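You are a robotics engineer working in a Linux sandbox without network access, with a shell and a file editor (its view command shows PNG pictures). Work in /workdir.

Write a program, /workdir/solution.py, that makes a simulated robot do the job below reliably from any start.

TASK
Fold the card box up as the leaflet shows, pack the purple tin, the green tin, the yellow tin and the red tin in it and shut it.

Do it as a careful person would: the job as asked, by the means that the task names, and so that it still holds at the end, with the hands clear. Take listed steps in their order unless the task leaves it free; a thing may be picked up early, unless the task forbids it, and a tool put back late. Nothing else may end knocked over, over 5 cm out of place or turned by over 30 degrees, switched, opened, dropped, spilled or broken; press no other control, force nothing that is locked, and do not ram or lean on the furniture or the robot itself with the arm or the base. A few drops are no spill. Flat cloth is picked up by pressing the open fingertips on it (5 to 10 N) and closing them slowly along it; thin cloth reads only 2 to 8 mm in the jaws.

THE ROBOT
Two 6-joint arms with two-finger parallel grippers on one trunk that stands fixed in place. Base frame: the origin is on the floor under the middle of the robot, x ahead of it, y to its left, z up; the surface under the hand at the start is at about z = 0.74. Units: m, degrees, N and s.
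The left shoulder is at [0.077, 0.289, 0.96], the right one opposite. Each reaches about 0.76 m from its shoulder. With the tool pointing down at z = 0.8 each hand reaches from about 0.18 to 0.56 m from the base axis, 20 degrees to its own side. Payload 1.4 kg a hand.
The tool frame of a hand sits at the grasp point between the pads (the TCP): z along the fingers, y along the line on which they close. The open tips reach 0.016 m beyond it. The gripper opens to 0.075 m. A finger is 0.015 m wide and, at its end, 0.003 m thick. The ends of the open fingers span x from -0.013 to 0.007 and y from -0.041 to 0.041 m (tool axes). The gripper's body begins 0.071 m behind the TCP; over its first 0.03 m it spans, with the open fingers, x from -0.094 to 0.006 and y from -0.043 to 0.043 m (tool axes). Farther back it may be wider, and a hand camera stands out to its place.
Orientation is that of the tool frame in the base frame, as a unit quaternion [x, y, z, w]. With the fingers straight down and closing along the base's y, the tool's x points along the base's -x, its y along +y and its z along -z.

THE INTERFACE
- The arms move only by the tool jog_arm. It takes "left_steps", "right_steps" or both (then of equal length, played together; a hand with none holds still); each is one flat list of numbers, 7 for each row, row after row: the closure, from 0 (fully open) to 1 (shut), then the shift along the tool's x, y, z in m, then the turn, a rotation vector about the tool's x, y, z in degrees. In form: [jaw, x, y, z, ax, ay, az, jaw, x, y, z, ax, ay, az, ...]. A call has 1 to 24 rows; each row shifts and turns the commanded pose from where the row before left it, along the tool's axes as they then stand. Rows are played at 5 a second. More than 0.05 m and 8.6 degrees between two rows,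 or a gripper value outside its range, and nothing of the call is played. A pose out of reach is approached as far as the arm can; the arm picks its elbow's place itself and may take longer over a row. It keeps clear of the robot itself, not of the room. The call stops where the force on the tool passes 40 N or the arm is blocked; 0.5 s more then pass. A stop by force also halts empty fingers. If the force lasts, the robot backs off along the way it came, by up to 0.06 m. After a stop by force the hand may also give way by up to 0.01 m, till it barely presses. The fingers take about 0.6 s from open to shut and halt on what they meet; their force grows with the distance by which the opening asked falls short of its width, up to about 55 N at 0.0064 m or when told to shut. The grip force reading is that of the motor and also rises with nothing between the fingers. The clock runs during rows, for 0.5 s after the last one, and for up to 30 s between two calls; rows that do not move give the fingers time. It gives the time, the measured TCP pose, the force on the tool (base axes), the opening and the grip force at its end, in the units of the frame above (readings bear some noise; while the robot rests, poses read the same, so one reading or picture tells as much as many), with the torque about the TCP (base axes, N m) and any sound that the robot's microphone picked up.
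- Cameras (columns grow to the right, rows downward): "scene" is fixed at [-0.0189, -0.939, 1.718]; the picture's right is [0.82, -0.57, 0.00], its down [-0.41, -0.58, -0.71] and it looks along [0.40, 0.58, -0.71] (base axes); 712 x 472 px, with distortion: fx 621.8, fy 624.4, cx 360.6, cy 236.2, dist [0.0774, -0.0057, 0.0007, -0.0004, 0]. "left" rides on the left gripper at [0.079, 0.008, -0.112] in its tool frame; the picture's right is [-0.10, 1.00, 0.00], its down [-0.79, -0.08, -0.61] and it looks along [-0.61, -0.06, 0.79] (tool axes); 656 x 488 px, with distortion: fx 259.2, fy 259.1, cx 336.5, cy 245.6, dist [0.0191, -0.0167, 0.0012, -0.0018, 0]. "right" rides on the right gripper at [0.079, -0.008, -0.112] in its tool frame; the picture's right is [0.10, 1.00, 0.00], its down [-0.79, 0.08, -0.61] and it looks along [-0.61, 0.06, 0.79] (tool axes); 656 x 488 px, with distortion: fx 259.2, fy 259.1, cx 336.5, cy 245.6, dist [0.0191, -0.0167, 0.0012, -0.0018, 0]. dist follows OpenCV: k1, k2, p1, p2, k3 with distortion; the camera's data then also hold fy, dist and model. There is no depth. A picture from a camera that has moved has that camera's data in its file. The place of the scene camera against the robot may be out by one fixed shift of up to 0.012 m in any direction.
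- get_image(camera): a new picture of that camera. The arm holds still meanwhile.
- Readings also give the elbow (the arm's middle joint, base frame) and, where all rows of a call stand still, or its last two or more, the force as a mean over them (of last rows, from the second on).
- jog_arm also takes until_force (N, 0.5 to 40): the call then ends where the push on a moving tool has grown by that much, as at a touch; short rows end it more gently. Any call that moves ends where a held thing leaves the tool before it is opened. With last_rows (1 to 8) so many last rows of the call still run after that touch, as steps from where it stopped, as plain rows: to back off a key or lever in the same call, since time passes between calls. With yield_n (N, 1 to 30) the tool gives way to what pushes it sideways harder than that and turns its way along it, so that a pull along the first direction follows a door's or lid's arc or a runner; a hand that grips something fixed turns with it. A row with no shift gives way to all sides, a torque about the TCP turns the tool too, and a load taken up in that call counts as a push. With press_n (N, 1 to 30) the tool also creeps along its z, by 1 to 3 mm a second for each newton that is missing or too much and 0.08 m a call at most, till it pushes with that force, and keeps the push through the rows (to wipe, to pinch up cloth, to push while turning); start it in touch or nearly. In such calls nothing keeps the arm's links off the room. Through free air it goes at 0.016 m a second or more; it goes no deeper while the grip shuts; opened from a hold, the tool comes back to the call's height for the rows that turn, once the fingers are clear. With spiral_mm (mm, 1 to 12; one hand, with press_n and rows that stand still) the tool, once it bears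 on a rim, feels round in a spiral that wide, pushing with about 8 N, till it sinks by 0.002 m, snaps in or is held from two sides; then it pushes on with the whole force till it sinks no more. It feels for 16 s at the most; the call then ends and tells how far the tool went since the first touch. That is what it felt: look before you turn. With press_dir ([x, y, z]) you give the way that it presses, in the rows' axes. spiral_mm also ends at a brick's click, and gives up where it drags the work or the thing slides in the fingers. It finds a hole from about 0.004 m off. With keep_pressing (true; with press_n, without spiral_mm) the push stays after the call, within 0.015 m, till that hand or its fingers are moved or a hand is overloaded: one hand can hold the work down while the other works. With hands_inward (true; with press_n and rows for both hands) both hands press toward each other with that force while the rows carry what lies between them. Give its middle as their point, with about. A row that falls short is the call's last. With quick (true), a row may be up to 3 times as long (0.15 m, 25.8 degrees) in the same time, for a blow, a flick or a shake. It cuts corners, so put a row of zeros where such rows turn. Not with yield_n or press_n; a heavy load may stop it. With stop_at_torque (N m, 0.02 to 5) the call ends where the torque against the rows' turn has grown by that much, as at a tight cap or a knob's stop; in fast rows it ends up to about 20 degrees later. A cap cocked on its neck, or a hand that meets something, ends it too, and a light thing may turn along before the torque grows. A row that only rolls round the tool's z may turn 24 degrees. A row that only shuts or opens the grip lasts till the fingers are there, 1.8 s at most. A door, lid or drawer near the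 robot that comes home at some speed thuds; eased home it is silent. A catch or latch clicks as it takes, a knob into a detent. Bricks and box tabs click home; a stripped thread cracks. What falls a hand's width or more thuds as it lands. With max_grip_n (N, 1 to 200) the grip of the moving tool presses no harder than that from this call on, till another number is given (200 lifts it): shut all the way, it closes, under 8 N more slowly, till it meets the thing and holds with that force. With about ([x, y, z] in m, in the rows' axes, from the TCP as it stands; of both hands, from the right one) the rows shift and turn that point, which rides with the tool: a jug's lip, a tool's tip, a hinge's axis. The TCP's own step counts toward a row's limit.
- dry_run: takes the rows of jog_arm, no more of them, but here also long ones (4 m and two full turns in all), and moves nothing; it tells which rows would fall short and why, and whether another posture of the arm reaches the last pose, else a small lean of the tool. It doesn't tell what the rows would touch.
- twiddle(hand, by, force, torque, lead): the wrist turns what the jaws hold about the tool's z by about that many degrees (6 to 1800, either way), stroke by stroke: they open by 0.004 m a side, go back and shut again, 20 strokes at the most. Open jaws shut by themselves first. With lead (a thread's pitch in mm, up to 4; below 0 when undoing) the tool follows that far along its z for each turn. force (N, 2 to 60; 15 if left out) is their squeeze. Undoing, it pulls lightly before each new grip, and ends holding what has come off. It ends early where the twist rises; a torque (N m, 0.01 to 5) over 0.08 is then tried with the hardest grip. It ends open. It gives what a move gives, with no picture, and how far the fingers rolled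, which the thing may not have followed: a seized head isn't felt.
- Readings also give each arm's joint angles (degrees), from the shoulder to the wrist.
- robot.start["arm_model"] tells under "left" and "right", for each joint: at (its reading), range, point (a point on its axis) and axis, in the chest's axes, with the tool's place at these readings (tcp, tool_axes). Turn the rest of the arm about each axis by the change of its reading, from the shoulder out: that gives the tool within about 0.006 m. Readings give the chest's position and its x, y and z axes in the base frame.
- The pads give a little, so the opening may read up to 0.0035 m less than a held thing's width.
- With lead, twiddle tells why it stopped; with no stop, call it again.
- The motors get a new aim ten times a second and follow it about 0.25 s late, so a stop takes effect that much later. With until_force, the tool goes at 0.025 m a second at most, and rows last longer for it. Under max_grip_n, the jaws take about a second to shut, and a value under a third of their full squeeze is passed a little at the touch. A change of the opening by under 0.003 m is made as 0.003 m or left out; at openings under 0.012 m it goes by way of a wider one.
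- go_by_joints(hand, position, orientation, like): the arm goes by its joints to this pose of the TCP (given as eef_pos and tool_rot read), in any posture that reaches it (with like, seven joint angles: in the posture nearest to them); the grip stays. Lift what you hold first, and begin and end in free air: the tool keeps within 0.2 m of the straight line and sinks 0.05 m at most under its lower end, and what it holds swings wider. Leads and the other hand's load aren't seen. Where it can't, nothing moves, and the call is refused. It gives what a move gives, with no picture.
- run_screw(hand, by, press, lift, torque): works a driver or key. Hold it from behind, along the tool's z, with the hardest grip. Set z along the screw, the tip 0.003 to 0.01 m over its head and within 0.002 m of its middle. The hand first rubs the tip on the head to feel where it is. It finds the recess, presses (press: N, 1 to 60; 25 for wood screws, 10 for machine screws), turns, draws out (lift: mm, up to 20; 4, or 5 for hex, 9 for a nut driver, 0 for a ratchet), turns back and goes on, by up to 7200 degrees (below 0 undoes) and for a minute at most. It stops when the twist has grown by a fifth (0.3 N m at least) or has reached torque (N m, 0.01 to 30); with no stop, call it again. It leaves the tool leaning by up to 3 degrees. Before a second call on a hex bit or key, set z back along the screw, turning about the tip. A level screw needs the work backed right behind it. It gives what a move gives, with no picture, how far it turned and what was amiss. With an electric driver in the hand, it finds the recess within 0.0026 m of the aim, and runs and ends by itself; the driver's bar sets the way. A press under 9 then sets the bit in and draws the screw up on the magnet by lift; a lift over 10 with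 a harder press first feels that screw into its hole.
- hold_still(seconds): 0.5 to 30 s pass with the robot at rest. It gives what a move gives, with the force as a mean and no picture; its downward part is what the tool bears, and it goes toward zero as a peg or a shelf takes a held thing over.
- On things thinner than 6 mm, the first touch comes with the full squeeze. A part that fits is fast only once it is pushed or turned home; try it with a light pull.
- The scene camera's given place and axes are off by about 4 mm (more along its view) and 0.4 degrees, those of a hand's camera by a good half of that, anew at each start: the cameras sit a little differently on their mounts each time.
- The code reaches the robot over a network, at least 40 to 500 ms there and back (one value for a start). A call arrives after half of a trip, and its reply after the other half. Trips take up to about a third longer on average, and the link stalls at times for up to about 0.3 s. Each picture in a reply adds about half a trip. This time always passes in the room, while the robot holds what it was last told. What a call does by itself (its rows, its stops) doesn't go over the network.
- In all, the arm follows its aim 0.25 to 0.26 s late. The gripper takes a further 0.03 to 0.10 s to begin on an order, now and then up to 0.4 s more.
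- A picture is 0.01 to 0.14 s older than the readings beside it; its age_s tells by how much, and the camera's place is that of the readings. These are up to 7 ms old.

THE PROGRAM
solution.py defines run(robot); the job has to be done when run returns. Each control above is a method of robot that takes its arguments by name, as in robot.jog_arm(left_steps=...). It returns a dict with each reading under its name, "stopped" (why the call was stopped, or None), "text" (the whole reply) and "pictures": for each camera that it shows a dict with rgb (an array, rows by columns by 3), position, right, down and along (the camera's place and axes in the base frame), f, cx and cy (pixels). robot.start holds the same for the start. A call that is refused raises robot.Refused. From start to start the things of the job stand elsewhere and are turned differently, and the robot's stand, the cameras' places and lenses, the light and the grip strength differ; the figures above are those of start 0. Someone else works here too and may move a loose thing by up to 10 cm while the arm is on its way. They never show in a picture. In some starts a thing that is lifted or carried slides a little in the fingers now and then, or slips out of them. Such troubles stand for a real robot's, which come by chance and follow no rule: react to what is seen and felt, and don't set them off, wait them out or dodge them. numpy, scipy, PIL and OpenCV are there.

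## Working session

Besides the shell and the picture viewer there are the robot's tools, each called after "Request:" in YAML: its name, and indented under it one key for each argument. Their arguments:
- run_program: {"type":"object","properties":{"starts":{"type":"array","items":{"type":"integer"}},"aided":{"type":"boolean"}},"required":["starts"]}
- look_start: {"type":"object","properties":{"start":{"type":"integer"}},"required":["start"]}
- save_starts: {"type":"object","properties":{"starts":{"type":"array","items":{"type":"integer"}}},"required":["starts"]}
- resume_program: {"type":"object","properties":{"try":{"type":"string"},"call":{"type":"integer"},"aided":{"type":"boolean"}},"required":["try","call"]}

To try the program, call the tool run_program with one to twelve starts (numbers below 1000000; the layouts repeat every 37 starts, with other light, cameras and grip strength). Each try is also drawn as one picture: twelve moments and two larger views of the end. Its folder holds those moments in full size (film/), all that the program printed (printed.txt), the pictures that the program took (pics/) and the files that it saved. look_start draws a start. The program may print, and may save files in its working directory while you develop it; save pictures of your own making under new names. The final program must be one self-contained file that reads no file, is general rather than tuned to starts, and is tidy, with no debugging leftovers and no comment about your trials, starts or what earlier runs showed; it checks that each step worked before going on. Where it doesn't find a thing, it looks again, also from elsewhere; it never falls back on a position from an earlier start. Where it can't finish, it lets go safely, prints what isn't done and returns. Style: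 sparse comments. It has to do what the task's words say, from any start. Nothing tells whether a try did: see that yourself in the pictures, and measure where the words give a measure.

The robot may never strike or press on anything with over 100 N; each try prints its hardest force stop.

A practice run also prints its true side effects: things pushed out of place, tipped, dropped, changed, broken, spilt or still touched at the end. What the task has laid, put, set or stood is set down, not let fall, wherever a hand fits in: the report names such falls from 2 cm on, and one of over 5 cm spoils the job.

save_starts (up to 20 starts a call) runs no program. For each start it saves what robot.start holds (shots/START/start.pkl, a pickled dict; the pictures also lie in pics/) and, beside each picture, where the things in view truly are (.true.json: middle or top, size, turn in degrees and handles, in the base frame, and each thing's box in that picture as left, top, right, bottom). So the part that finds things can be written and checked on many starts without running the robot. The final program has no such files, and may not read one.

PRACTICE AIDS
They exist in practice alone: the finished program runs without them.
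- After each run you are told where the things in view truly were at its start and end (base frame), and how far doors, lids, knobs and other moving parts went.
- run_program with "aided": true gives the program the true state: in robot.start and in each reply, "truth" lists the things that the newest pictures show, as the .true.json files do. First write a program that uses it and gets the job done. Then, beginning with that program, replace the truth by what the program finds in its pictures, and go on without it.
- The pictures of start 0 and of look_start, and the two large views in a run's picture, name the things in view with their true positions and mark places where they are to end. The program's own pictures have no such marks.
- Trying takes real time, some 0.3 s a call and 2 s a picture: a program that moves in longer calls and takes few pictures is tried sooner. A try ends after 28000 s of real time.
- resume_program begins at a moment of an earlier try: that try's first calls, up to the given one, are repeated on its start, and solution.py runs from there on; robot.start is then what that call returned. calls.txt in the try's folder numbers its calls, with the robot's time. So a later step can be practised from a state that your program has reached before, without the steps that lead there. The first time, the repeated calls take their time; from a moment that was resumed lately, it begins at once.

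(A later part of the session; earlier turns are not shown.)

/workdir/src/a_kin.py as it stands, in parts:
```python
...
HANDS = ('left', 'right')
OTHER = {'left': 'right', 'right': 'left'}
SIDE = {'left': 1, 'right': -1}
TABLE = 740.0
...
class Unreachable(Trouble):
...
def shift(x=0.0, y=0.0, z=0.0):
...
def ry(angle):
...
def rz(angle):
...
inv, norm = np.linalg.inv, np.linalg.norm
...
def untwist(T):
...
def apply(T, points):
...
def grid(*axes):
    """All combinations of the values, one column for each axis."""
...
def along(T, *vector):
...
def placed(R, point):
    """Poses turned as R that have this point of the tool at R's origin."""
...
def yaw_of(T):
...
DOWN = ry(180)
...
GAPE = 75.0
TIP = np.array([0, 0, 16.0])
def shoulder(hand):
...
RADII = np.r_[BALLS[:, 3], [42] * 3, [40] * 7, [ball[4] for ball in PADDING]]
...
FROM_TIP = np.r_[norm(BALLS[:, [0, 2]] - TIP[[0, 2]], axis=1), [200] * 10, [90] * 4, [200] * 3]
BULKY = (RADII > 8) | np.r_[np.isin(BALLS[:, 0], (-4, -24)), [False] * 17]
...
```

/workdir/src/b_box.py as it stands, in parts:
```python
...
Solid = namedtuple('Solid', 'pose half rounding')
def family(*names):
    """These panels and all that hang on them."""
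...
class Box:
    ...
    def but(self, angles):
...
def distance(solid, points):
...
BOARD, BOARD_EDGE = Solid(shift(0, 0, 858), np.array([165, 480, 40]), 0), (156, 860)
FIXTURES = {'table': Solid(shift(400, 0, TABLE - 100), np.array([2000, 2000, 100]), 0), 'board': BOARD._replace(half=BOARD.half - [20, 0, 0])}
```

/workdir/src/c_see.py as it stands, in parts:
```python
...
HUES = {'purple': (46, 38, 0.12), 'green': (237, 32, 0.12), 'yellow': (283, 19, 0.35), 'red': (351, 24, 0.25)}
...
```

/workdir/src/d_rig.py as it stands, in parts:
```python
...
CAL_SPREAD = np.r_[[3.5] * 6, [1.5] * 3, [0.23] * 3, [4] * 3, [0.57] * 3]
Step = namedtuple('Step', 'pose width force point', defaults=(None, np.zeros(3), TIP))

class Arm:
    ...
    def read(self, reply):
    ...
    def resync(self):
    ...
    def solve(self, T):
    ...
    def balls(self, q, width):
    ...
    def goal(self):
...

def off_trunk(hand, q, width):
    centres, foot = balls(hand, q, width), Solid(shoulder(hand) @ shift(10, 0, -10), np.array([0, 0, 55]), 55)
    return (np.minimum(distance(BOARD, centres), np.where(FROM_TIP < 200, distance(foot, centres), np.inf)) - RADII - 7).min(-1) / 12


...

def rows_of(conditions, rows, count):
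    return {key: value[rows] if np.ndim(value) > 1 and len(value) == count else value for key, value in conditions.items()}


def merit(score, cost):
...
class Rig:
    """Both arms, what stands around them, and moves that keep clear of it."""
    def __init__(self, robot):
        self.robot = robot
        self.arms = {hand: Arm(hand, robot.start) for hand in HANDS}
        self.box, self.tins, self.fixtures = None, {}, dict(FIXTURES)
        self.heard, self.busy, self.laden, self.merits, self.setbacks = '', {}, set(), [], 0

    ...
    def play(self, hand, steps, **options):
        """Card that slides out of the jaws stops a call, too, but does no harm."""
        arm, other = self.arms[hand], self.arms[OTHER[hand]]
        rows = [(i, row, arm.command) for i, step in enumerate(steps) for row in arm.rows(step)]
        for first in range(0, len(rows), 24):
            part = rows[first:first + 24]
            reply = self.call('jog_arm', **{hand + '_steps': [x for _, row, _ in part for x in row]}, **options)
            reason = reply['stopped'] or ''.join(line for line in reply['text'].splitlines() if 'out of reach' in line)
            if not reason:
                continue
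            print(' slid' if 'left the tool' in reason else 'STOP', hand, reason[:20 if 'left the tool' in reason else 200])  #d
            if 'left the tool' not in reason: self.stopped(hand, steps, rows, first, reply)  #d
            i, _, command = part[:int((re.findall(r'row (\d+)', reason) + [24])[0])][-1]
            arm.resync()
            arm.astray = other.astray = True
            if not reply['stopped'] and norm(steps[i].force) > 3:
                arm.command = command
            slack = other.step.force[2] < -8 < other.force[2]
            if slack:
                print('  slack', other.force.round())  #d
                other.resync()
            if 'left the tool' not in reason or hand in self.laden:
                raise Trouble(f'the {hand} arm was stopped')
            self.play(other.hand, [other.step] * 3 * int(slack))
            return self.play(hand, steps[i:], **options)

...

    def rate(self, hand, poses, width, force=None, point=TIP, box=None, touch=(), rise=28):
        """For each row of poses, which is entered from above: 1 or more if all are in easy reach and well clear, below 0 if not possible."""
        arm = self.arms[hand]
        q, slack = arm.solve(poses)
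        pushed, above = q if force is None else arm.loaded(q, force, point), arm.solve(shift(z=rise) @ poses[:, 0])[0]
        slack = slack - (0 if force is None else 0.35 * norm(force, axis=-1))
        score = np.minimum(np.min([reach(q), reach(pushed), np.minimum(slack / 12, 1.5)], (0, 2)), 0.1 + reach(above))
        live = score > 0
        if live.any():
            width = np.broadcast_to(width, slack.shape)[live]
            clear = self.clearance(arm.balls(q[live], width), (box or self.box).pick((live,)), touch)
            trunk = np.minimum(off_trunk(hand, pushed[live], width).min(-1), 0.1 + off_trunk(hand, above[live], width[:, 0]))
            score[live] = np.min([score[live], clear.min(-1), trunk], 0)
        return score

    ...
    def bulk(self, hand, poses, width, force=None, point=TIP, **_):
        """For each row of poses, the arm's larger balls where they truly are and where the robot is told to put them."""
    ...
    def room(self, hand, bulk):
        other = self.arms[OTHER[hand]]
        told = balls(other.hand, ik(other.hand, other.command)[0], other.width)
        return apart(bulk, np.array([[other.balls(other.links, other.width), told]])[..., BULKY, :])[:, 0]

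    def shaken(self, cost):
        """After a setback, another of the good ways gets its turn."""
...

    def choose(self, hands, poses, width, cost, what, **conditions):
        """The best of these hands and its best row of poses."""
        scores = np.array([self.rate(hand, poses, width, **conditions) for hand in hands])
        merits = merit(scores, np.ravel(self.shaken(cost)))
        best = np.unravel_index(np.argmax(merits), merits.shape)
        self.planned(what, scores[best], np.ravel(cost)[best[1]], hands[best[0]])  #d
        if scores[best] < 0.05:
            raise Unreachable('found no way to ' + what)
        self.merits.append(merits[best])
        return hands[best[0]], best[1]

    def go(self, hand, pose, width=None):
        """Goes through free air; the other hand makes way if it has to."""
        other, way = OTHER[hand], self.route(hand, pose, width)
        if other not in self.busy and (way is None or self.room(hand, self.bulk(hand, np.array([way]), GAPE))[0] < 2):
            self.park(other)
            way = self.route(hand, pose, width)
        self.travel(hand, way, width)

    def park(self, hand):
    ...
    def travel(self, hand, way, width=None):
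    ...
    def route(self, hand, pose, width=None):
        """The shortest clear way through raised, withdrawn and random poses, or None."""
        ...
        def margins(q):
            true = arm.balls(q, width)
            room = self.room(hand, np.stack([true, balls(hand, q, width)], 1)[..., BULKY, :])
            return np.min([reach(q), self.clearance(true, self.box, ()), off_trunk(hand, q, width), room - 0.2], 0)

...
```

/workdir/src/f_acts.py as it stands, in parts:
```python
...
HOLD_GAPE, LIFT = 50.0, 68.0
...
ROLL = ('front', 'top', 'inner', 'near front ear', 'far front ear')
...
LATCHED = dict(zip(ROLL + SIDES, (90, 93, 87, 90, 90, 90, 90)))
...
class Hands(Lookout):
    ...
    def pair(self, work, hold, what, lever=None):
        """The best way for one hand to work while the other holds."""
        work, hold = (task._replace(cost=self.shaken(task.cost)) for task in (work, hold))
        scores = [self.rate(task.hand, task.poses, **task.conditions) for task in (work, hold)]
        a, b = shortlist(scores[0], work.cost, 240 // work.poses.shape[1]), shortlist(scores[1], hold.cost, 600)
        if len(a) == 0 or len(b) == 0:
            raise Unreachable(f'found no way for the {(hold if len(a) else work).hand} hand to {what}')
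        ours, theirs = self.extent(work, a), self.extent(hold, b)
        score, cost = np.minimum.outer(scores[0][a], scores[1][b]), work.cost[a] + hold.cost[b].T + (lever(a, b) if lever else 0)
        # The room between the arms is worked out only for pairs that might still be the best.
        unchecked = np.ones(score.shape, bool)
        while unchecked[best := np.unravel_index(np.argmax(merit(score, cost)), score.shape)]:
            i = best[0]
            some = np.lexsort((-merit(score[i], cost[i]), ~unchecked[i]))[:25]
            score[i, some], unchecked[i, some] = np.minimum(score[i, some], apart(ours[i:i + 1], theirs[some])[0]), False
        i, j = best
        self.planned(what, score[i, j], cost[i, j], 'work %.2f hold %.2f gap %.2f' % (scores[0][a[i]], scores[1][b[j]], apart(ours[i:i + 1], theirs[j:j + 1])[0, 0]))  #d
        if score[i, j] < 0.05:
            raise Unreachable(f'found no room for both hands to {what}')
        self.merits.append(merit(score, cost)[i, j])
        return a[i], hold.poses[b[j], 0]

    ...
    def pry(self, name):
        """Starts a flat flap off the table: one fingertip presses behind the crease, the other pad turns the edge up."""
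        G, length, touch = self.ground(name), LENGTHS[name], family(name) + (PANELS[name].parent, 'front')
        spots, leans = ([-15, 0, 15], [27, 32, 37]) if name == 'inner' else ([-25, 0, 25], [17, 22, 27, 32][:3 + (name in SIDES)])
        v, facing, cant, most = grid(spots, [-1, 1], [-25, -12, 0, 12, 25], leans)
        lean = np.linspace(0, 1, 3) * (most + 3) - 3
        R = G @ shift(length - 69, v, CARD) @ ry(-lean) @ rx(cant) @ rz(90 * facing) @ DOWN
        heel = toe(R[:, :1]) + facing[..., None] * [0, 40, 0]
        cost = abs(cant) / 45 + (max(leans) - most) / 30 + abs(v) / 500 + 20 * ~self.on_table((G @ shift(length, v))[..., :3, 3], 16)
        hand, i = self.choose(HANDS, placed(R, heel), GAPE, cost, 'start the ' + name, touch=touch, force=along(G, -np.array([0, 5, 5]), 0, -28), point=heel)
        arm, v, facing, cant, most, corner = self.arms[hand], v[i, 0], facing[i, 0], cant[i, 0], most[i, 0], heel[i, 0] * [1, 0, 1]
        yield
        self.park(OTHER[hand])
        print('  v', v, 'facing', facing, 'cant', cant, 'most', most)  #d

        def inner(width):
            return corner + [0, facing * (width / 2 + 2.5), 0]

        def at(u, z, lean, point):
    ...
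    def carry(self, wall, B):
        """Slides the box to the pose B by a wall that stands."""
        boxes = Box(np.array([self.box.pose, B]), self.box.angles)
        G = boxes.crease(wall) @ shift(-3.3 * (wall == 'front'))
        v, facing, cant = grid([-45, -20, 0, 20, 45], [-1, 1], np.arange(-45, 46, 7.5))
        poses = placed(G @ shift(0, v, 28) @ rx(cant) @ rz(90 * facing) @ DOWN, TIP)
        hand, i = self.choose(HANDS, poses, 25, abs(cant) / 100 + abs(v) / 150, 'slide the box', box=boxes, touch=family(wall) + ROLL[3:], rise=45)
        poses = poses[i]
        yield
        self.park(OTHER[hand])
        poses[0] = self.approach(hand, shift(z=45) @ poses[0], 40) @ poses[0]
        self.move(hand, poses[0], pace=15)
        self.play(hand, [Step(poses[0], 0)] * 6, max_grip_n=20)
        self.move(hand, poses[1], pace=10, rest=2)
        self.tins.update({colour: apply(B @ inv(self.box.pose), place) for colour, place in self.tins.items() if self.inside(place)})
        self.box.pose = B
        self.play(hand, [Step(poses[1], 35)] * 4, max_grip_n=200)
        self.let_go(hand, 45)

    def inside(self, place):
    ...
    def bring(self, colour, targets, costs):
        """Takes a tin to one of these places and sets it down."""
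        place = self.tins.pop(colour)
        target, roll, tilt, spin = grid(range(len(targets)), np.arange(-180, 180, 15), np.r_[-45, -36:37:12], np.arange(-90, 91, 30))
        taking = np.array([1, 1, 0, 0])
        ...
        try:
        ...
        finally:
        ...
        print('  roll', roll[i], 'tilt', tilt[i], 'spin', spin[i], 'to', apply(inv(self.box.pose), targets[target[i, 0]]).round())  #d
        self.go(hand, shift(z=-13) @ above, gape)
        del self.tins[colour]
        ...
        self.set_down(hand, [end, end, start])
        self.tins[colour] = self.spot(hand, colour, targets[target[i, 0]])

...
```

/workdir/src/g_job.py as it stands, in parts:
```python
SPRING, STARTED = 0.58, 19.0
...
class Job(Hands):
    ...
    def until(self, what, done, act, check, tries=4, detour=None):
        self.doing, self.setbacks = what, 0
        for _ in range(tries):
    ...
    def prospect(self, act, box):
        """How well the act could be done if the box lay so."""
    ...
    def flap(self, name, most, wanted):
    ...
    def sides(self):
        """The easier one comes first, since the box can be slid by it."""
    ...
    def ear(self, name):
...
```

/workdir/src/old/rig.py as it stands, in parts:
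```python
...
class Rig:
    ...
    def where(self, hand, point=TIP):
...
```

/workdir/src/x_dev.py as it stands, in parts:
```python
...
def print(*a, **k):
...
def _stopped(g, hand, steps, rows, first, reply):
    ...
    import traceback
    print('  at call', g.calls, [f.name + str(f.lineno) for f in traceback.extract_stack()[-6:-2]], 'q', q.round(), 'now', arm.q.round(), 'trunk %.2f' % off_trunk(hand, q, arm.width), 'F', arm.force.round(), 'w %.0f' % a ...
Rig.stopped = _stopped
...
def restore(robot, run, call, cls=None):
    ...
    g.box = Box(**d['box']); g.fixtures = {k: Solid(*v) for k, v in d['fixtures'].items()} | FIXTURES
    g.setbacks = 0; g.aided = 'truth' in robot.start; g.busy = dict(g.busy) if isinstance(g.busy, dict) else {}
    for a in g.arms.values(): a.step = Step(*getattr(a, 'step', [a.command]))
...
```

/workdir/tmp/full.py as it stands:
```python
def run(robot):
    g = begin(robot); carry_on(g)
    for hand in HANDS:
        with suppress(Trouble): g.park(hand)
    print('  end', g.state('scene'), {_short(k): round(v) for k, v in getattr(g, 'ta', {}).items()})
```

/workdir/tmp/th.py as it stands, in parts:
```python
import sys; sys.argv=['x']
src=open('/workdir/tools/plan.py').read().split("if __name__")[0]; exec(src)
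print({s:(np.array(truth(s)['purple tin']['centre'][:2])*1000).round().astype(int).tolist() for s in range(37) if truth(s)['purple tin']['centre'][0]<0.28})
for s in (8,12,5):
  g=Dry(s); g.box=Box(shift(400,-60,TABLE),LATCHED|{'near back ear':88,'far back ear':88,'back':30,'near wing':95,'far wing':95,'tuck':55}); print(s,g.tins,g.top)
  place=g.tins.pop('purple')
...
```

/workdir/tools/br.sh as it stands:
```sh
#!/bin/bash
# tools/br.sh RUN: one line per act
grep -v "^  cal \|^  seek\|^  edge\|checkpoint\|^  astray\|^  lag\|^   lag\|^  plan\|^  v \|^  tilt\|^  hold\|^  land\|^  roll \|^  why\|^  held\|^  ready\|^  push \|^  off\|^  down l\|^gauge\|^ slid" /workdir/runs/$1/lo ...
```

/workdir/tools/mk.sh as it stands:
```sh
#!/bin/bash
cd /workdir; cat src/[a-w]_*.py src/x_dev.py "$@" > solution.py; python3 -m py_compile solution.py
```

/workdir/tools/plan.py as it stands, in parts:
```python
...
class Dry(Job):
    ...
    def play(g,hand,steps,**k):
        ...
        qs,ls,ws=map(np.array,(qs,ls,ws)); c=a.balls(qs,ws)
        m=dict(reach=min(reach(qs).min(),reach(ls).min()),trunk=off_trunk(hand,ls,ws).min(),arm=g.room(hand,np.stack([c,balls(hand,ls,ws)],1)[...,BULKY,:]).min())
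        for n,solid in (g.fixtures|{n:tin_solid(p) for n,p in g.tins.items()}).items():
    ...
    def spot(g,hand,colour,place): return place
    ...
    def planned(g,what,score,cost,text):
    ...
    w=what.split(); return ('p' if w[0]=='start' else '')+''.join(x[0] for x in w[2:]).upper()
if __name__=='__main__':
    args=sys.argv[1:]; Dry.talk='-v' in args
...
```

```bash
cd /workdir; cat runs/104*/log.txt
```

```text
  plan fold the near wing 0.96 cost 0.89 work 1.50 hold 0.96 gap 1.07
  v [25.] facing [1] lean [-15] cant [-10] wide [1]
  look #567 right 63/65 fix [-2.3  0.1 -0.3] d(1 1 0.3) 
  land left -5 F -1.3 -> -5.1 [ 0.6 -2.5 -0.8] sag 1.5
  hold left [  27. -171.    3.] tilt 35 [ -3.   2. -24.]
    0 580 tip [-115.3 -259.6   14.2] lag [-5. -0. -0.] [5. 1. 2.] nw 34.3
    2 582 tip [-109.8 -260.3   19.9] lag [-5.  0.  1.] [ 3. -1.  5.] nw 44.2
    4 584 tip [-105.1 -261.2   24.7] lag [-3.  1.  2.] [ 3. -1.  5.] nw 53.3
    6 586 tip [ -98.  -259.7   29.6] lag [ 1. -0. -0.] [6. 1. 1.] nw 64.5
    8 588 tip [ -90.7 -259.2   28. ] lag [ 7. -1.  2.] [ 8.  1. -3.] nw 76.5
    8 590 tip [ -90.3 -258.9   28.4] lag [ 7. -1.  1.] [ 5.  2. -0.] nw 77.6
    8 592 tip [ -86.2 -259.3   29.3] lag [ 3. -1.  0.] [ 7. -0. -0.] nw 85.8
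    0 594 tip [ -69.2 -260.8   30.7] lag [-1.  1. -0.] [ 6. -1. -1.] nw 114.8
    2 596 tip [ -54.8 -261.4   25.4] lag [-6.  2. -1.] [ 6. -1. -2.] nw 137.6
    4 598 tip [ -45.9 -260.7   18.5] lag [-8.  1. -2.] [ 2. -0. -4.] nw 153.0
    6 600 tip [ -48.5 -260.3    7.8] lag [-2.  0. -2.] [-2.  1. -6.] nw 170.8
    8 602 tip [ -48.7 -260.6    6.4] lag [-2.  1. -0.] [ -0.   1. -10.] nw 172.0
  over d(1 -0 0.8) t1 nw=172
d(1 -0 0.8) nw=94
```

```bash
cd /workdir; cat > tmp/t.py <<'E'
src=open('/workdir/tools/plan.py').read(); exec(src[:src.index("if __name__")])
for s in range(37):
    g=Dry(s); g.box=Box(shift(395,-150,TABLE)@rz(0),LATCHED|dict(back=29)); out=[]
    for c in HUES:
        place=g.tins.pop(c); res=[]
        for gape,tilts,drop in ((75,np.r_[-45,-36:37:12],0),(68,np.r_[-45,-36:37:12],0),(75,np.r_[-48:49:6],0),(68,np.r_[-48:49:6],0),(75,np.r_[-48:49:6],1)):
            roll,tilt=grid(np.arange(-180,180,15 if len(tilts)<9 else 7.5),tilts)
            poses=shift(*place[:2],place[2]+np.array([0,LIFT]))@placed(rz(roll)@shift(z=9)@ry(tilt)@DOWN,TIP)
            keep=g.tins
            if drop: g.tins={}
            sc=np.array([g.rate(h,poses,gape,rise=0) for h in HANDS]); g.tins=keep
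            res.append(sc.max())
        g.tins[c]=place
        if res[0]<0.6: out.append('%s %s near %.0f %s'%(c,place[:2].round(),min(norm(place-p) for k,p in g.tins.items() if k!=c),np.round(res,2)))
    if out: builtins.print(s,*out)
E
OMP_NUM_THREADS=1 python3 tmp/t.py
```

```text
2 purple [210. 205.] near 99 [0.48 0.63 0.5  0.71 0.94]
5 purple [208. 155.] near 108 [0.31 0.46 0.5  0.61 0.94]
8 purple [203. 191.] near 94 [0.02 0.08 0.38 0.26 0.94]
12 purple [199. 160.] near 85 [0.22 0.22 0.47 0.35 0.77]
```

```bash
cd /workdir; tools/e <<'E'
cut('d','    def choose(self','    def go(self','''    def choose(self, scores, cost, what):
        """The best hand and its best way, given each hand's scores."""
        merits = merit(np.reshape(scores, (2, -1)), np.ravel(self.shaken(cost)))
        hand, i = np.unravel_index(np.argmax(merits), merits.shape)
        self.planned(what, np.ravel(scores[hand])[i], np.ravel(cost)[i], HANDS[hand])  #d
        if np.ravel(scores[hand])[i] < 0.05:
            raise Unreachable('found no way to ' + what)
        self.merits.append(merits[hand, i])
        return HANDS[hand], i

''')
sub('f',"""        hand, i = self.choose(HANDS, placed(R, heel), GAPE, cost, 'start the ' + name, touch=touch, force=along(G, -np.array([0, 5, 5]), 0, -28), point=heel)
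""","""        conditions = dict(width=GAPE, force=along(G, -np.array([0, 5, 5]), 0, -28), point=heel, touch=touch)
        hand, i = self.choose([self.rate(hand, placed(R, heel), **conditions) for hand in HANDS], cost, 'start the ' + name)
""")
sub('f',"""        hand, i = self.choose(HANDS, poses, 25, abs(cant) / 100 + abs(v) / 150, 'slide the box', box=boxes, touch=family(wall) + ROLL[3:], rise=45)
""","""        scores = [self.rate(hand, poses, 25, box=boxes, touch=family(wall) + ROLL[3:], rise=45) for hand in HANDS]
        hand, i = self.choose(scores, abs(cant) / 100 + abs(v) / 150, 'slide the box')
""")
cut('f',"        place = self.tins.pop(colour)\n","        self.go(hand, shift(z=-13) @ above, gape)",'''        place, rolls, tilts = self.tins.pop(colour), np.arange(-180, 180, 7.5), np.arange(-48, 49, 6)
        roll, tilt = grid(rolls, tilts)
        grips = shift(z=np.array([9, 9 + LIFT])) @ placed(rz(yaw_of(self.box.pose) + roll) @ ry(tilt) @ DOWN, TIP)
        gape = 66 if self.inside(place) else GAPE
        scores = np.array([[self.rate(hand, shift(*spot) @ grips, width, rise=0) for spot, width in [(place, gape)] + [(target, 62) for target in targets]]
                           for hand in HANDS])
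        self.tins[colour] = place
        # The tin is put down at the tilt at which it was taken, but the hand may turn on the way.
        target, putting, spin = (a[:, 0] for a in grid(range(len(targets)), range(len(grips)), range(-12, 13, 2)))
        taking = (putting + spin * len(tilts)) % len(grips)
        cost = abs(tilt[putting, 0]) / 80 + abs(spin) / 50 + costs[target]
        hand, i = self.choose(np.minimum(scores[:, 0, taking], scores[:, 1 + target, putting]), cost, f'move the {colour} tin')
        target = targets[target[i]]
        (start, above), end = shift(*place) @ grips[taking[i]], shift(*target) @ grips[putting[i], 0]
        yield
        self.park(OTHER[hand])
        print('  roll', roll[putting[i]], 'tilt', tilt[putting[i]], 'spin', spin[i] * 7.5, 'to', apply(inv(self.box.pose), target).round())  #d
''')
sub('f',"self.spot(hand, colour, targets[target[i, 0]])","self.spot(hand, colour, target)")
# adaptive margins
cut('d','def off_trunk(hand','def rows_of','')
sub('d','''    def rate(self, hand, poses''','''    def off_trunk(self, hand, q, width):
        centres, foot = balls(hand, q, width), Solid(shoulder(hand) @ shift(10, 0, -10), np.array([0, 0, 55]), 55)
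        gaps = np.minimum(distance(BOARD, centres), np.where(FROM_TIP < 200, distance(foot, centres), np.inf)) - RADII
        return (gaps.min(-1) - self.margins["robot's body"]) / 12

    def apart(self, ours, theirs):
        """The room between each of our ways and each of theirs."""
        radii, gaps = RADII[BULKY], []
        for way in ours:
            squares = [cdist(way[k], theirs[:, k].reshape(-1, 3), 'sqeuclidean').reshape(-1, len(radii), len(theirs), theirs.shape[2]).min(0) for k in (0, 1)]
            squares = np.minimum(*squares).reshape(len(radii), len(theirs), -1, len(radii)).min(2)
            gaps.append((np.sqrt(squares) - radii[:, None, None] - radii).min((0, 2)))
        return (np.array(gaps) - self.margins['other arm']) / 20

    def rate(self, hand, poses''')
sub('d',"np.minimum(off_trunk(hand, pushed[live], width).min(-1), 0.1 + off_trunk(","np.minimum(self.off_trunk(hand, pushed[live], width).min(-1), 0.1 + self.off_trunk(")
sub('d',"return apart(bulk,","return self.apart(bulk,")
sub('d',"()), off_trunk(hand, q, width), room","()), self.off_trunk(hand, q, width), room")
sub('f',"score[i, some], apart(ours","score[i, some], self.apart(ours")
sub('f',"[b[j]], apart(ours","[b[j]], self.apart(ours")
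sub('x',"% off_trunk(hand","% g.off_trunk(hand")
sub('x',"g.setbacks = 0;","g.setbacks = 0; g.margins = dict(MARGINS);")
sub('d',"Step = namedtuple","MARGINS = {\"robot's body\": 7, 'other arm': 3}\nStep = namedtuple")
sub('d',"        self.box, self.tins, self.fixtures = None, {}, dict(FIXTURES)","        self.box, self.tins, self.fixtures, self.margins = None, {}, dict(FIXTURES), dict(MARGINS)")
sub('d',"            arm.resync()\n            arm.astray = other.astray = True","            self.margins = {what: min(margin + 4 * (what in reason), 19) for what, margin in self.margins.items()}\n            arm.resync()\n            arm.astray = other.astray = True")
sub('g',"self.doing, self.setbacks = what, 0","self.doing, self.setbacks, self.margins = what, 0, dict(MARGINS)")
E
sed -i 's/trunk=off_trunk(/trunk=g.off_trunk(/' tools/plan.py; grep -h "STOP" runs/10[0-2]*/log.txt | cut -c1-170 | sort | uniq -c | sort -rn | head -20; cat tools/lib.py
```

```text
      3 STOP right right hand out of reach, approached as far as the arm can: row 1 (row 1: joint 4 at its end (1 is at the shoulder); short by 0.011 m and 0.0 degrees)
      2 STOP right right hand out of reach, approached as far as the arm can: row 1 (row 1: the arm would meet the robot's body; short by 0.007 m and 2.0 degrees)
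      2 STOP right right hand out of reach, approached as far as the arm can: row 1 (row 1: the arm would meet the robot's body; short by 0.006 m and 2.0 degrees)
      2 STOP left left hand out of reach, approached as far as the arm can: row 1 (row 1: the arm would meet the robot's body; short by 0.006 m and 1.0 degrees)
      1 STOP right stopped in row 6 (right hand): the force on the tool passed its limit at 49 N (the readings are from after the stop); the commanded pose is now the measured on
      1 STOP right stopped in row 6 (right hand): the force on the tool passed its limit at 42 N (the readings are from after the stop); the commanded pose is now the measured on
      1 STOP right stopped in row 5 (right hand): the force on the tool passed its limit at 49 N (the readings are from after the stop); the commanded pose is now the measured on
      1 STOP right stopped in row 5 (right hand): the force on the tool passed its limit at 45 N (the readings are from after the stop); the commanded pose is now the measured on
      1 STOP right stopped in row 4 (right hand): the force on the tool passed its limit at 47 N (the readings are from after the stop); the commanded pose is now the measured on
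      1 STOP right stopped in row 4 (right hand): the force on the tool passed its limit at 46 N (the readings are from after the stop); the commanded pose is now the measured on
      1 STOP right stopped in row 4 (right hand): the force on the tool passed its limit at 40 N (the readings are from after the stop); the commanded pose is now the measured on
      1 STOP right stopped in row 3 (right hand): the force on the tool passed its limit at 91 N (the readings are from after the stop); the commanded pose is now the measured on
      1 STOP right stopped in row 3 (right hand): the arm was blocked; the commanded pose is now the measured one
      1 STOP right stopped in row 16 (right hand): the arm was blocked; the commanded pose is now the measured one
      1 STOP right right hand out of reach, approached as far as the arm can: row 4 (row 4: the arm would meet the robot's body; short by 0.004 m and 0.0 degrees)
      1 STOP right right hand out of reach, approached as far as the arm can: row 3 (row 3: joint 4 at its end (1 is at the shoulder); short by 0.007 m and 0.0 degrees)
      1 STOP right right hand out of reach, approached as far as the arm can: row 2 (row 2: the arm would meet the robot's body; short by 0.004 m and 1.0 degrees)
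      1 STOP right right hand out of reach, approached as far as the arm can: row 18 (row 18: the arm would meet the other arm; short by 0.004 m and 0.0 degrees)
      1 STOP right right hand out of reach, approached as far as the arm can: row 1 (row 1: the arm would meet the robot's body; short by 0.022 m and 6.0 degrees)
      1 STOP right right hand out of reach, approached as far as the arm can: row 1 (row 1: the arm would meet the robot's body; short by 0.019 m and 5.0 degrees)
import sys; sys.path.insert(0,'/workdir/tools')
import glob, pickle, time
from dev import loadpic, truth, boxpose
from montage import montage
for _f in sorted(glob.glob('/workdir/src/[a-x]_*.py')): exec(compile(open(_f).read(),_f,'exec'))
def startdata(s):
    st=pickle.load(open(f'/workdir/shots/{s}/start.pkl','rb')); c,a=boxpose(truth(s))
    return st, shift(c[0]*1000,c[1]*1000,TABLE)@rz(np.degrees(a))
def startview(st,cam):
    B={h:balls(h,ik(h,tool_pose(st,h))[0],75) for h in HANDS}; o=[cam,OTHER[cam]] if cam in HANDS else HANDS
    return View(st['pictures'][cam],camera_pose(st['pictures'][cam]),np.vstack([B[h] for h in o]))
def draw(view,box=None,camera=None,text='',scale=1):
    im=view.lens['rgb'][:,:,::-1].copy(); im[np.isnan(view.free)]//=2; im[np.isnan(view.free),0]+=50
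    im=cv2.resize(im,None,fx=scale,fy=scale,interpolation=cv2.INTER_CUBIC)
    if box is not None:
        o=view.outline(box,view.pose if camera is None else camera)
        for p,op in zip(o.pixels[o.seen],o.open[o.seen]): cv2.circle(im,tuple(((p+.5)*scale*16-8).astype(int)),20,(0,255,0) if op else (255,255,0),-1,cv2.LINE_AA,4)
    cv2.putText(im,text,(3,18),0,0.6,(0,255,255),2); return im
```

```bash
cd /workdir; tools/br.sh 102_start12 "near wing" 130 | tail -14 | cut -c1-700; grep -n "arrange\|^box" runs/102_start12/log.txt | head -20
```

```text
== near wing | arrange -3.00 -> -0.83 47 ('front', array([350., -176]), -5) | I #869 r 164/217 top=92/87 inner=88/92 nbe=88/91 fbe=82/86 |STOP r right hand out of reach, approached as far as the arm can: row 1 (row 1: the arm would meet the robot's body; short by 0.00 | at call 879 ['perform1749', 'act1811', 'pry1310', 'bear1302'] q [12 23 155 8 6 -72] now [12 21 155 6 21 -72] trunk 0.43 F [-2 -0  |fold the near wing: the r arm was stopped | I #887 r 117/170 21/21 top=92/87 nbe=88/91 nw=-2/0
== near wing | arrange -0.25 -> -0.43 36 None |STOP r right hand out of reach, approached as far as the arm can: row 1 (row 1: the arm would meet the robot's body; short by 0.00 | at call 899 ['perform1749', 'act1811', 'pry1310', 'bear1302'] q [13 22 156 8 6 -71] now [13 22 155 6 21 -70] trunk 0.37 F [-1 -0  |fold the near wing: the r arm was stopped | I #907 r 115/169 21/21 top=92/87 nbe=88/91 nw=-3/0
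== near wing | arrange -0.64 -> -0.68 43 ('near side', array([360., -152]), -5) | I #919 r 185/210 top=92/87 inner=89/92 |STOP r right hand out of reach, approached as far as the arm can: row 1 (row 1: the arm would meet the robot's body; short by 0.00 | at call 928 ['perform1749', 'act1811', 'pry1310', 'bear1302'] q [10 22 156 7 8 -75] now [10 22 156 4 21 -74] trunk 0.41 F [-8 -6  |fold the near wing: the r arm was stopped |STOP l left hand out of reach, approached as far as the arm can: row 19 (row 19: the arm would meet the other arm; short by 0.004  | at call 936 ['<lambda>1818', 'I1144', 'go798', 'travel809'] q [-64 60 59 19 16 -8] now [-61 57 61 22 15 -8] trunk 4.13 F [2 -7 -1 |STOP l 
== near wing | arrange -1.00 -> -0.68 43 ('near side', array([360., -164]), -5) | I #965 l 148/222 front=94/90 top=93/87 |STOP r right hand out of reach, approached as far as the arm can: row 2 (row 2: the arm would meet the robot's body; short by 0.00 | at call 974 ['perform1749', 'act1811', 'pry1310', 'bear1302'] q [-0 21 159 3 12 -86] now [-0 20 158 -1 22 -85] trunk 0.21 F [-7 - |fold the near wing: the r arm was stopped | I #982 r 194/236 16/16 front=88/90~ nw=-1/0
== near wing | arrange -1.43 -> -0.84 41 ('near side', array([350., -176]), 0) | I #994 r 174/212  |STOP r right hand out of reach, approached as far as the arm can: row 1 (row 1: the arm would meet the robot's body; short by 0.02 | at call 1003 ['perform1749', 'act1811', 'pry1310', 'bear1302'] q [0 20 160 4 8 -90] now [1 19 159 -4 22 -90] trunk 0.12 F [-7 -0  |fold the near wing: the r arm was stopped |STOP l left hand out of reach, approached as far as the arm can: row 19 (row 19: the arm would meet the other arm; short by 0.009  | at call 1011 ['<lambda>1818', 'I1144', 'go798', 'travel809'] q [-62 66 42 31 14 -8] now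 [-59 62 46 33 14 -7] trunk 5.70 F [1 -2 - | route l lack 0.54 [0.7 0.25]
== near wing | arrange -2.05 -> -0.67 41 ('near side', array([360., -152]), -5) | I #1038 r 182/210  |STOP r right hand out of reach, approached as far as the arm can: row 1 (row 1: the arm would meet the robot's body; short by 0.00 | at call 1047 ['perform1749', 'act1811', 'pry1310', 'bear1302'] q [10 22 156 7 7 -75] now [10 21 156 4 21 -75] trunk 0.35 F [-3 0  |fold the near wing: the r arm was stopped | I #1055 r 116/131 21/21 ns=87/91 nw=-0/0
== near wing | arrange -2.13 -> -0.90 46 ('near side', array([360., -164]), -5) | I #1067 r 149/179 fs=85/90 |STOP r right hand out of reach, approached as far as the arm can: row 1 (row 1: the arm would meet the robot's body; short by 0.00 | at call 1076 ['perform1749', 'act1811', 'pry1310', 'bear1302'] q [16 23 155 9 6 -67] now [16 22 154 8 20 -67] trunk 0.42 F [-3 -0 |fold the near wing: the r arm was stopped | I #1084 r 170/197 21/21 nw=0/0 fs=83/90
== near wing | arrange -2.42 -> -0.84 43 ('front', array([360., -164]), -5) | route l lack 2.39 [0.7 -0.14] | I #1097 l 156/231 front=95/90 top=90/85 fs=85/90 |STOP r right hand out of reach, approached as far as the arm can: row 1 (row 1: the arm would meet the robot's body; short by 0.01 | at call 1107 ['perform1749', 'act1811', 'pry1310', 'bear1302'] q [1 21 158 5 8 -85] now [2 21 158 -1 22 -84] trunk 0.19 F [-5 1 - |fold the near wing: the r arm was stopped | I #1115 r 102/123 21/21 front=88/90 nw=2/0 fs=85/90
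== near wing | arrange -2.57 -> -0.56 42 ('near side', array([360., -152]), -5) | I #1127 r 153/182 fs=86/90 |STOP r right hand out of reach, approached as far as the arm can: row 1 (row 1: the arm would meet the robot's body; short by 0.01 | at call 1136 ['perform1749', 'act1811', 'pry1310', 'bear1302'] q [11 22 156 8 6 -73] now [12 21 156 5 21 -73] trunk 0.33 F [-2 2  |fold the near wing: the r arm was stopped | I #1144 r 167/205 20/21 nw=-3/0 fs=85/90
== near wing | arrange -3.03 -> -0.68 42 ('front', array([360., -164]), -5) | route l lack 3.47 [0.7 -0.83] | I #1157 l 147/221 front=93/90 top=89/84 |STOP r right hand out of reach, approached as far as the arm can: row 1 (row 1: the arm would meet the robot's body; short by 0.00 | at call 1168 ['perform1749', 'act1811', 'pry1310', 'bear1302'] q [8 22 157 7 7 -77] now [9 21 156 4 21 -77] trunk 0.28 F [-2 2 -1 |fold the near wing: the r arm was stopped | I #1176 r 162/202 17/17 nw=-3/0
== near wing | arrange -3.46 -> -0.76 46 ('near side', array([360., -164]), -5) | I #1188 r 132/158 fs=85/90 | u -26.9 [64 62 62 0 62 62 34] t4 fs=90 | I #1207 r 219/266 20/21 nw=-2/0 | I #1209 l 141/194 21/21 nw=-1/0 fs=86/90
== near wing | arrange -3.55 -> -0.62 43 ('front', array([350., -140]), -5) | I #1219 r 142/179 top=86/82 inner=92/97 nbe=88/91 |STOP r right hand out of reach, approached as far as the arm can: row 1 (row 1: the arm would meet the robot's body; short by 0.00 | at call 1229 ['perform1749', 'act1811', 'pry1310', 'bear1302'] q [23 24 153 10 5 -60] now [24 23 152 12 20 -59] trunk 0.50 F [-2  |fold the near wing: the r arm was stopped | I #1237 r 216/244 19/19 top=86/82 nw=-2/0 |NOT DONE fold the near wing it did not work out | end top=82 nbe=91 {'front': 90, 'top': 82, 'fs': 90, 'ffe': 90, 'inner': 97, 'ns': 90, 'nfe':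 90, 'back': 4, 'fbe': 86, 'lid': -1
24:box [ 244. -104.] -10 top [[114.0, -478.0], [478.0, 271.0]]
79:  arrange -3.00 -> -0.47 29 ('far side', array([ 350., -236.]), 0)
93:  arrange -2.80 -> -0.70 29 ('far side', array([ 340., -248.]), 10)
103:  arrange -3.15 -> -0.57 29 ('far side', array([ 350., -236.]), 0)
125:  arrange -3.50 -> -0.53 27 ('far side', array([ 350., -236.]), 0)
138:  arrange -3.00 -> -0.53 27 ('far side', array([ 340., -248.]), 10)
159:  arrange -3.35 -> -0.97 29 ('far side', array([ 340., -248.]), 10)
180:  arrange -3.70 -> -0.78 29 ('far side', array([ 340., -248.]), 10)
202:  arrange -4.05 -> -0.93 30 ('far side', array([ 340., -248.]), 10)
223:  arrange -4.40 -> -0.70 30 ('far side', array([ 340., -248.]), 10)
256:  arrange 0.05 -> -0.18 17 ('far side', array([330., -68.]), -5)
269:  arrange -0.62 -> 0.18 5 ('far side', array([320., -44.]), -20)
295:  arrange 0.09 -> 0.27 1 ('far side', array([330., -32.]), -5)
311:  arrange -3.00 -> -0.86 31 ('far side', array([ 340., -152.]), -15)
351:  arrange -3.00 -> -0.66 49 ('front', array([350., -68.]), -10)
359:  arrange -2.80 -> -2.75 44 ('near side', array([350., -68.]), -10)
372:  arrange 0.11 -> 0.17 9 ('front', array([330.,   4.]), -15)
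404:  arrange -3.00 -> -0.83 47 ('front', array([ 350., -176.]), -5)
420:  arrange -0.25 -> -0.43 36 None
435:  arrange -0.64 -> -0.68 43 ('near side', array([ 360., -152.]), -5)
```

```bash
cd /workdir; tools/e <<'E'
cut('g','    def sides(self)','    def ear(self','''    def flaps(self, kind, most, wanted):
        """The easier one comes first, since the box can then be slid farther."""
        def ease(name):
            return self.box.angles[name] + self.prospect(partial(self.sweep, name, most), self.box.but({name: STARTED}))

        for name in sorted(('near ' + kind, 'far ' + kind), key=ease, reverse=True):
            self.flap(name, most, wanted)

''')
cut('g',"        return ([self.sides,",None,'''        return ([partial(self.flaps, 'side', 148, 83), partial(self.flap, 'inner', 106, 32)] + [partial(self.ear, end + 'front ear') for end in ends]
                + [self.front] + [partial(self.ear, end + 'back ear') for end in ends] + [self.back, self.flat]
                + [partial(self.flaps, 'wing', 174, 84), partial(self.flap, 'tuck', 114, 52), self.back]
                + [partial(self.tin, colour) for colour in HUES] + [self.lid])
''')
E
export OMP_NUM_THREADS=1; (timeout 570 python3 tools/plan.py 8 5 2 > tmp/p1.txt 2>&1 &); timeout 570 python3 tools/plan.py 12 26; cat tmp/p1.txt
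```

```text
12 244 -102  -8 lf233 182s | ->350,-56,-10 ->350,-236,0 NS:0.1 ->340,-32,-10 ->350,-80,-10 TH:0.1 ->360,28,-10 ->350,-56,-15 ->370,28,-5 ->360,-8,0 PT:0.2 Fp224,117 {PT bring:greenL-0.3}
26 422 -110 -10 lf209  95s | ->390,-56,10 ->390,-56,-15 ->400,28,5 ->410,-8,-10 RT:0.3 {RT bring:leafletL-0.0}
 8 331  -73 -23 lf187 152s | ->390,-152,-10 ->380,-8,-10 ->380,-104,-10 {FW inspect/go:armR-1.2 inspect/go:armL-0.9} ->400,28,-5 Fp238,47
```

```bash
cd /workdir; tools/e <<'E'
sub('d',"""        pose = shift(280, 330 * SIDE[hand], 960) @ DOWN
        if abs(untwist(inv(pose) @ self.arms[hand].goal)).max() > 15:
            self.travel(hand, self.route(hand, pose))""","""        if abs(untwist(inv(PARKED[hand]) @ self.arms[hand].goal)).max() > 15:
            self.travel(hand, self.route(hand, PARKED[hand]))""")
sub('d',"Step = namedtuple","PARKED = {hand: shift(280, 330 * SIDE[hand], 960) @ DOWN for hand in HANDS}\nStep = namedtuple")
sub('e',"""        return arm.solve(poses[(score > 0.9) & (apply(poses, TIP)[:, 2] > TABLE + 45)])[0]""",
"""        poses = poses[(score > 0.9) & (apply(poses, TIP)[:, 2] > TABLE + 45)]
        room = self.apart(self.bulk(OTHER[hand], PARKED[OTHER[hand]][None, None], GAPE), self.bulk(hand, poses[:, None], GAPE))[0] if len(poses) else 0
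        return arm.solve(poses)[0][np.broadcast_to(room, len(poses)) > 1]""")
E
sleep 100; cat tmp/p1.txt; export OMP_NUM_THREADS=1; timeout 400 python3 tools/plan.py 8
```

```text
 8 331  -73 -23 lf187 152s | ->390,-152,-10 ->380,-8,-10 ->380,-104,-10 {FW inspect/go:armR-1.2 inspect/go:armL-0.9} ->400,28,-5 Fp238,47
 5 290 -165  -5 lf230 126s | ->380,-92,0 ->370,-128,-5 ->330,-44,-10 ->370,-176,-15 ->370,16,-5 ->380,16,0 PT:0.2 ->360,-32,-5 RT:0.2
 8 331  -73 -23 lf187 150s | ->390,-152,-10 ->380,-8,-10 ->380,-104,-10 {FW inspect/go:armR-1.2 inspect/go:armL-0.9} ->400,28,-5 Fp238,47
```

```bash
cd /workdir; cat > tmp/t.py <<'E'
src=open('/workdir/tools/plan.py').read(); exec(src[:src.index("if __name__")])
g=Dry(8); g.box=Box(shift(380,-104,TABLE)@rz(-10),LATCHED|{'near back ear':88,'far back ear':88,'back':1}); Dry.talk=True
_t=Rig.travel
def tr(g,hand,way,width=None):
    o=g.arms[OTHER[hand]]
    r=[g.room(hand,g.bulk(hand,np.array([[T]]),GAPE))[0] for T in [g.arms[hand].goal]+way]
    builtins.print('  travel',hand,g.busy,g.arms[hand].goal[:3,3].round(),way[-1][:3,3].round(),'other',o.goal[:3,3].round(),np.round(r,1)[[0,np.argmin(r),-1]])
    _t(g,hand,way,width)
Rig.travel=tr
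g.flaps('wing',174,84); builtins.print(g.log)
E
OMP_NUM_THREADS=1 python3 tmp/t.py | cut -c1-170; cat tmp/p1.txt
```

```text
== fold the far wing
  why left reach[0]=-9.43 j6[0]=-2.66 j3[0]=-2.57
  plan start the far wing 1.50 cost 0.00 right
  v 0 facing -1 cant 0 most 27
  travel right {} [ 280. -330.  960.] [ 434. -352.  788.] other [280. 330. 960.] [23.4 23.4 26.8]
  u -26.8 [65 65  0 65 65 65 65 65 65] 
  travel right {} [ 429. -351.  791.] [ 356. -275.  893.] other [280. 330. 960.] [26.3 23.  23. ]
== fold the far wing
  plan fold the far wing 1.02 cost 0.66 work 1.12 hold 1.16 gap 1.02
  v [15.] facing [-1] lean [-15] cant [10] wide [1]
  travel right {} [ 356. -275.  893.] [ 444. -333.  804.] other [280. 330. 960.] [23.  23.  27.4]
  travel left {'right': 'works'} [280. 330. 960.] [ 319. -273.  784.] other [ 444. -333.  804.] [27.4  2.3  2.8]
  hold left [ -25. -179.    1.] tilt 45 [  2.  -0. -25.]
  over 
  travel right {} [ 420. -329.  835.] [ 280. -330.  960.] other [ 319. -273.  789.] [ 2.7 -1.3 -1.3]
  travel left {} [ 319. -273.  789.] [ 343. -198.  877.] other [ 280. -330.  960.] [-1.1 -1.1  3.7]
== fold the near wing
  plan start the near wing 0.84 cost 0.61 right
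  travel left {} [ 343. -198.  877.] [280. 330. 960.] other [ 280. -330.  960.] [ 3.7  3.7 23.4]
  v 25 facing -1 cant 25 most 27
  travel right {} [ 280. -330.  960.] [ 240. -344.  790.] other [280. 330. 960.] [23.4 21.3 21.3]
  u -26.8 [65 65  0 65 65 65 65 65 65] 
  travel right {} [ 244. -345.  793.] [ 294. -263.  843.] other [280. 330. 960.] [21.6 21.6 23. ]
== fold the near wing
  arrange -3.00 -> 0.42 2 ('near side', array([400.,  28.]), -5)
  plan slide the box 1.50 cost 0.00 left
  travel right {} [ 294. -263.  843.] [ 280. -330.  960.] other [280. 330. 960.] [23.  23.  23.4]
  travel left {} [280. 330. 960.] [295. -89. 830.] other [ 280. -330.  960.] [23.4  2.   2. ]
  travel left {} [314.  36. 831.] [320.  51. 877.] other [ 280. -330.  960.] [ 8.5  8.5 13.5]
  plan fold the near wing 1.03 cost 0.76 work 1.40 hold 1.28 gap 1.03
  v [25.] facing [1] lean [-15] cant [-10] wide [1]
  travel right {} [ 280. -330.  960.] [ 275. -217.  804.] other [320.  51. 877.] [13.6  8.   8. ]
  travel left {'right': 'works'} [320.  51. 877.] [ 386. -131.  785.] other [ 275. -217.  804.] [7.6 1.9 1.9]
  hold left [  -1. -159.    1.] tilt 25 [ -2.   0. -25.]
  over 
  travel right {} [ 299. -219.  835.] [ 280. -330.  960.] other [ 386. -131.  790.] [1.  1.  4.5]
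  travel left {} [ 386. -131.  790.] [ 342. -128.  852.] other [ 280. -330.  960.] [4.6 3.9 3.9]
['{FW inspect/go:armR-1.2 inspect/go:armL-0.9}', '->400,28,-5']
 8 331  -73 -23 lf187 152s | ->390,-152,-10 ->380,-8,-10 ->380,-104,-10 {FW inspect/go:armR-1.2 inspect/go:armL-0.9} ->400,28,-5 Fp238,47
 5 290 -165  -5 lf230 126s | ->380,-92,0 ->370,-128,-5 ->330,-44,-10 ->370,-176,-15 ->370,16,-5 ->380,16,0 PT:0.2 ->360,-32,-5 RT:0.2
 2 314  -52  11 lf216 128s | ->400,4,-5 ->380,4,0 ->380,-32,-15 ->400,28,-5 ->400,-20,-5 PT:0.2 ->380,52,0
```

```bash
cd /workdir; tools/e <<'E'
sub('d',"""        if abs(untwist(inv(PARKED[hand]) @ self.arms[hand].goal)).max() > 15:
            self.travel(hand, self.route(hand, PARKED[hand]))""","""        crowded = OTHER[hand] not in self.busy and self.room(hand, self.bulk(hand, PARKED[hand][None, None], GAPE))[0] < 1.5
        for hand in [OTHER[hand]] * int(crowded) + [hand]:
            if abs(untwist(inv(PARKED[hand]) @ self.arms[hand].goal)).max() > 15:
                self.travel(hand, self.route(hand, PARKED[hand]))""")
E
OMP_NUM_THREADS=1 python3 tmp/t.py | tail -1; tools/mk.sh tmp/full.py
```

```text
['->400,28,-5']
```

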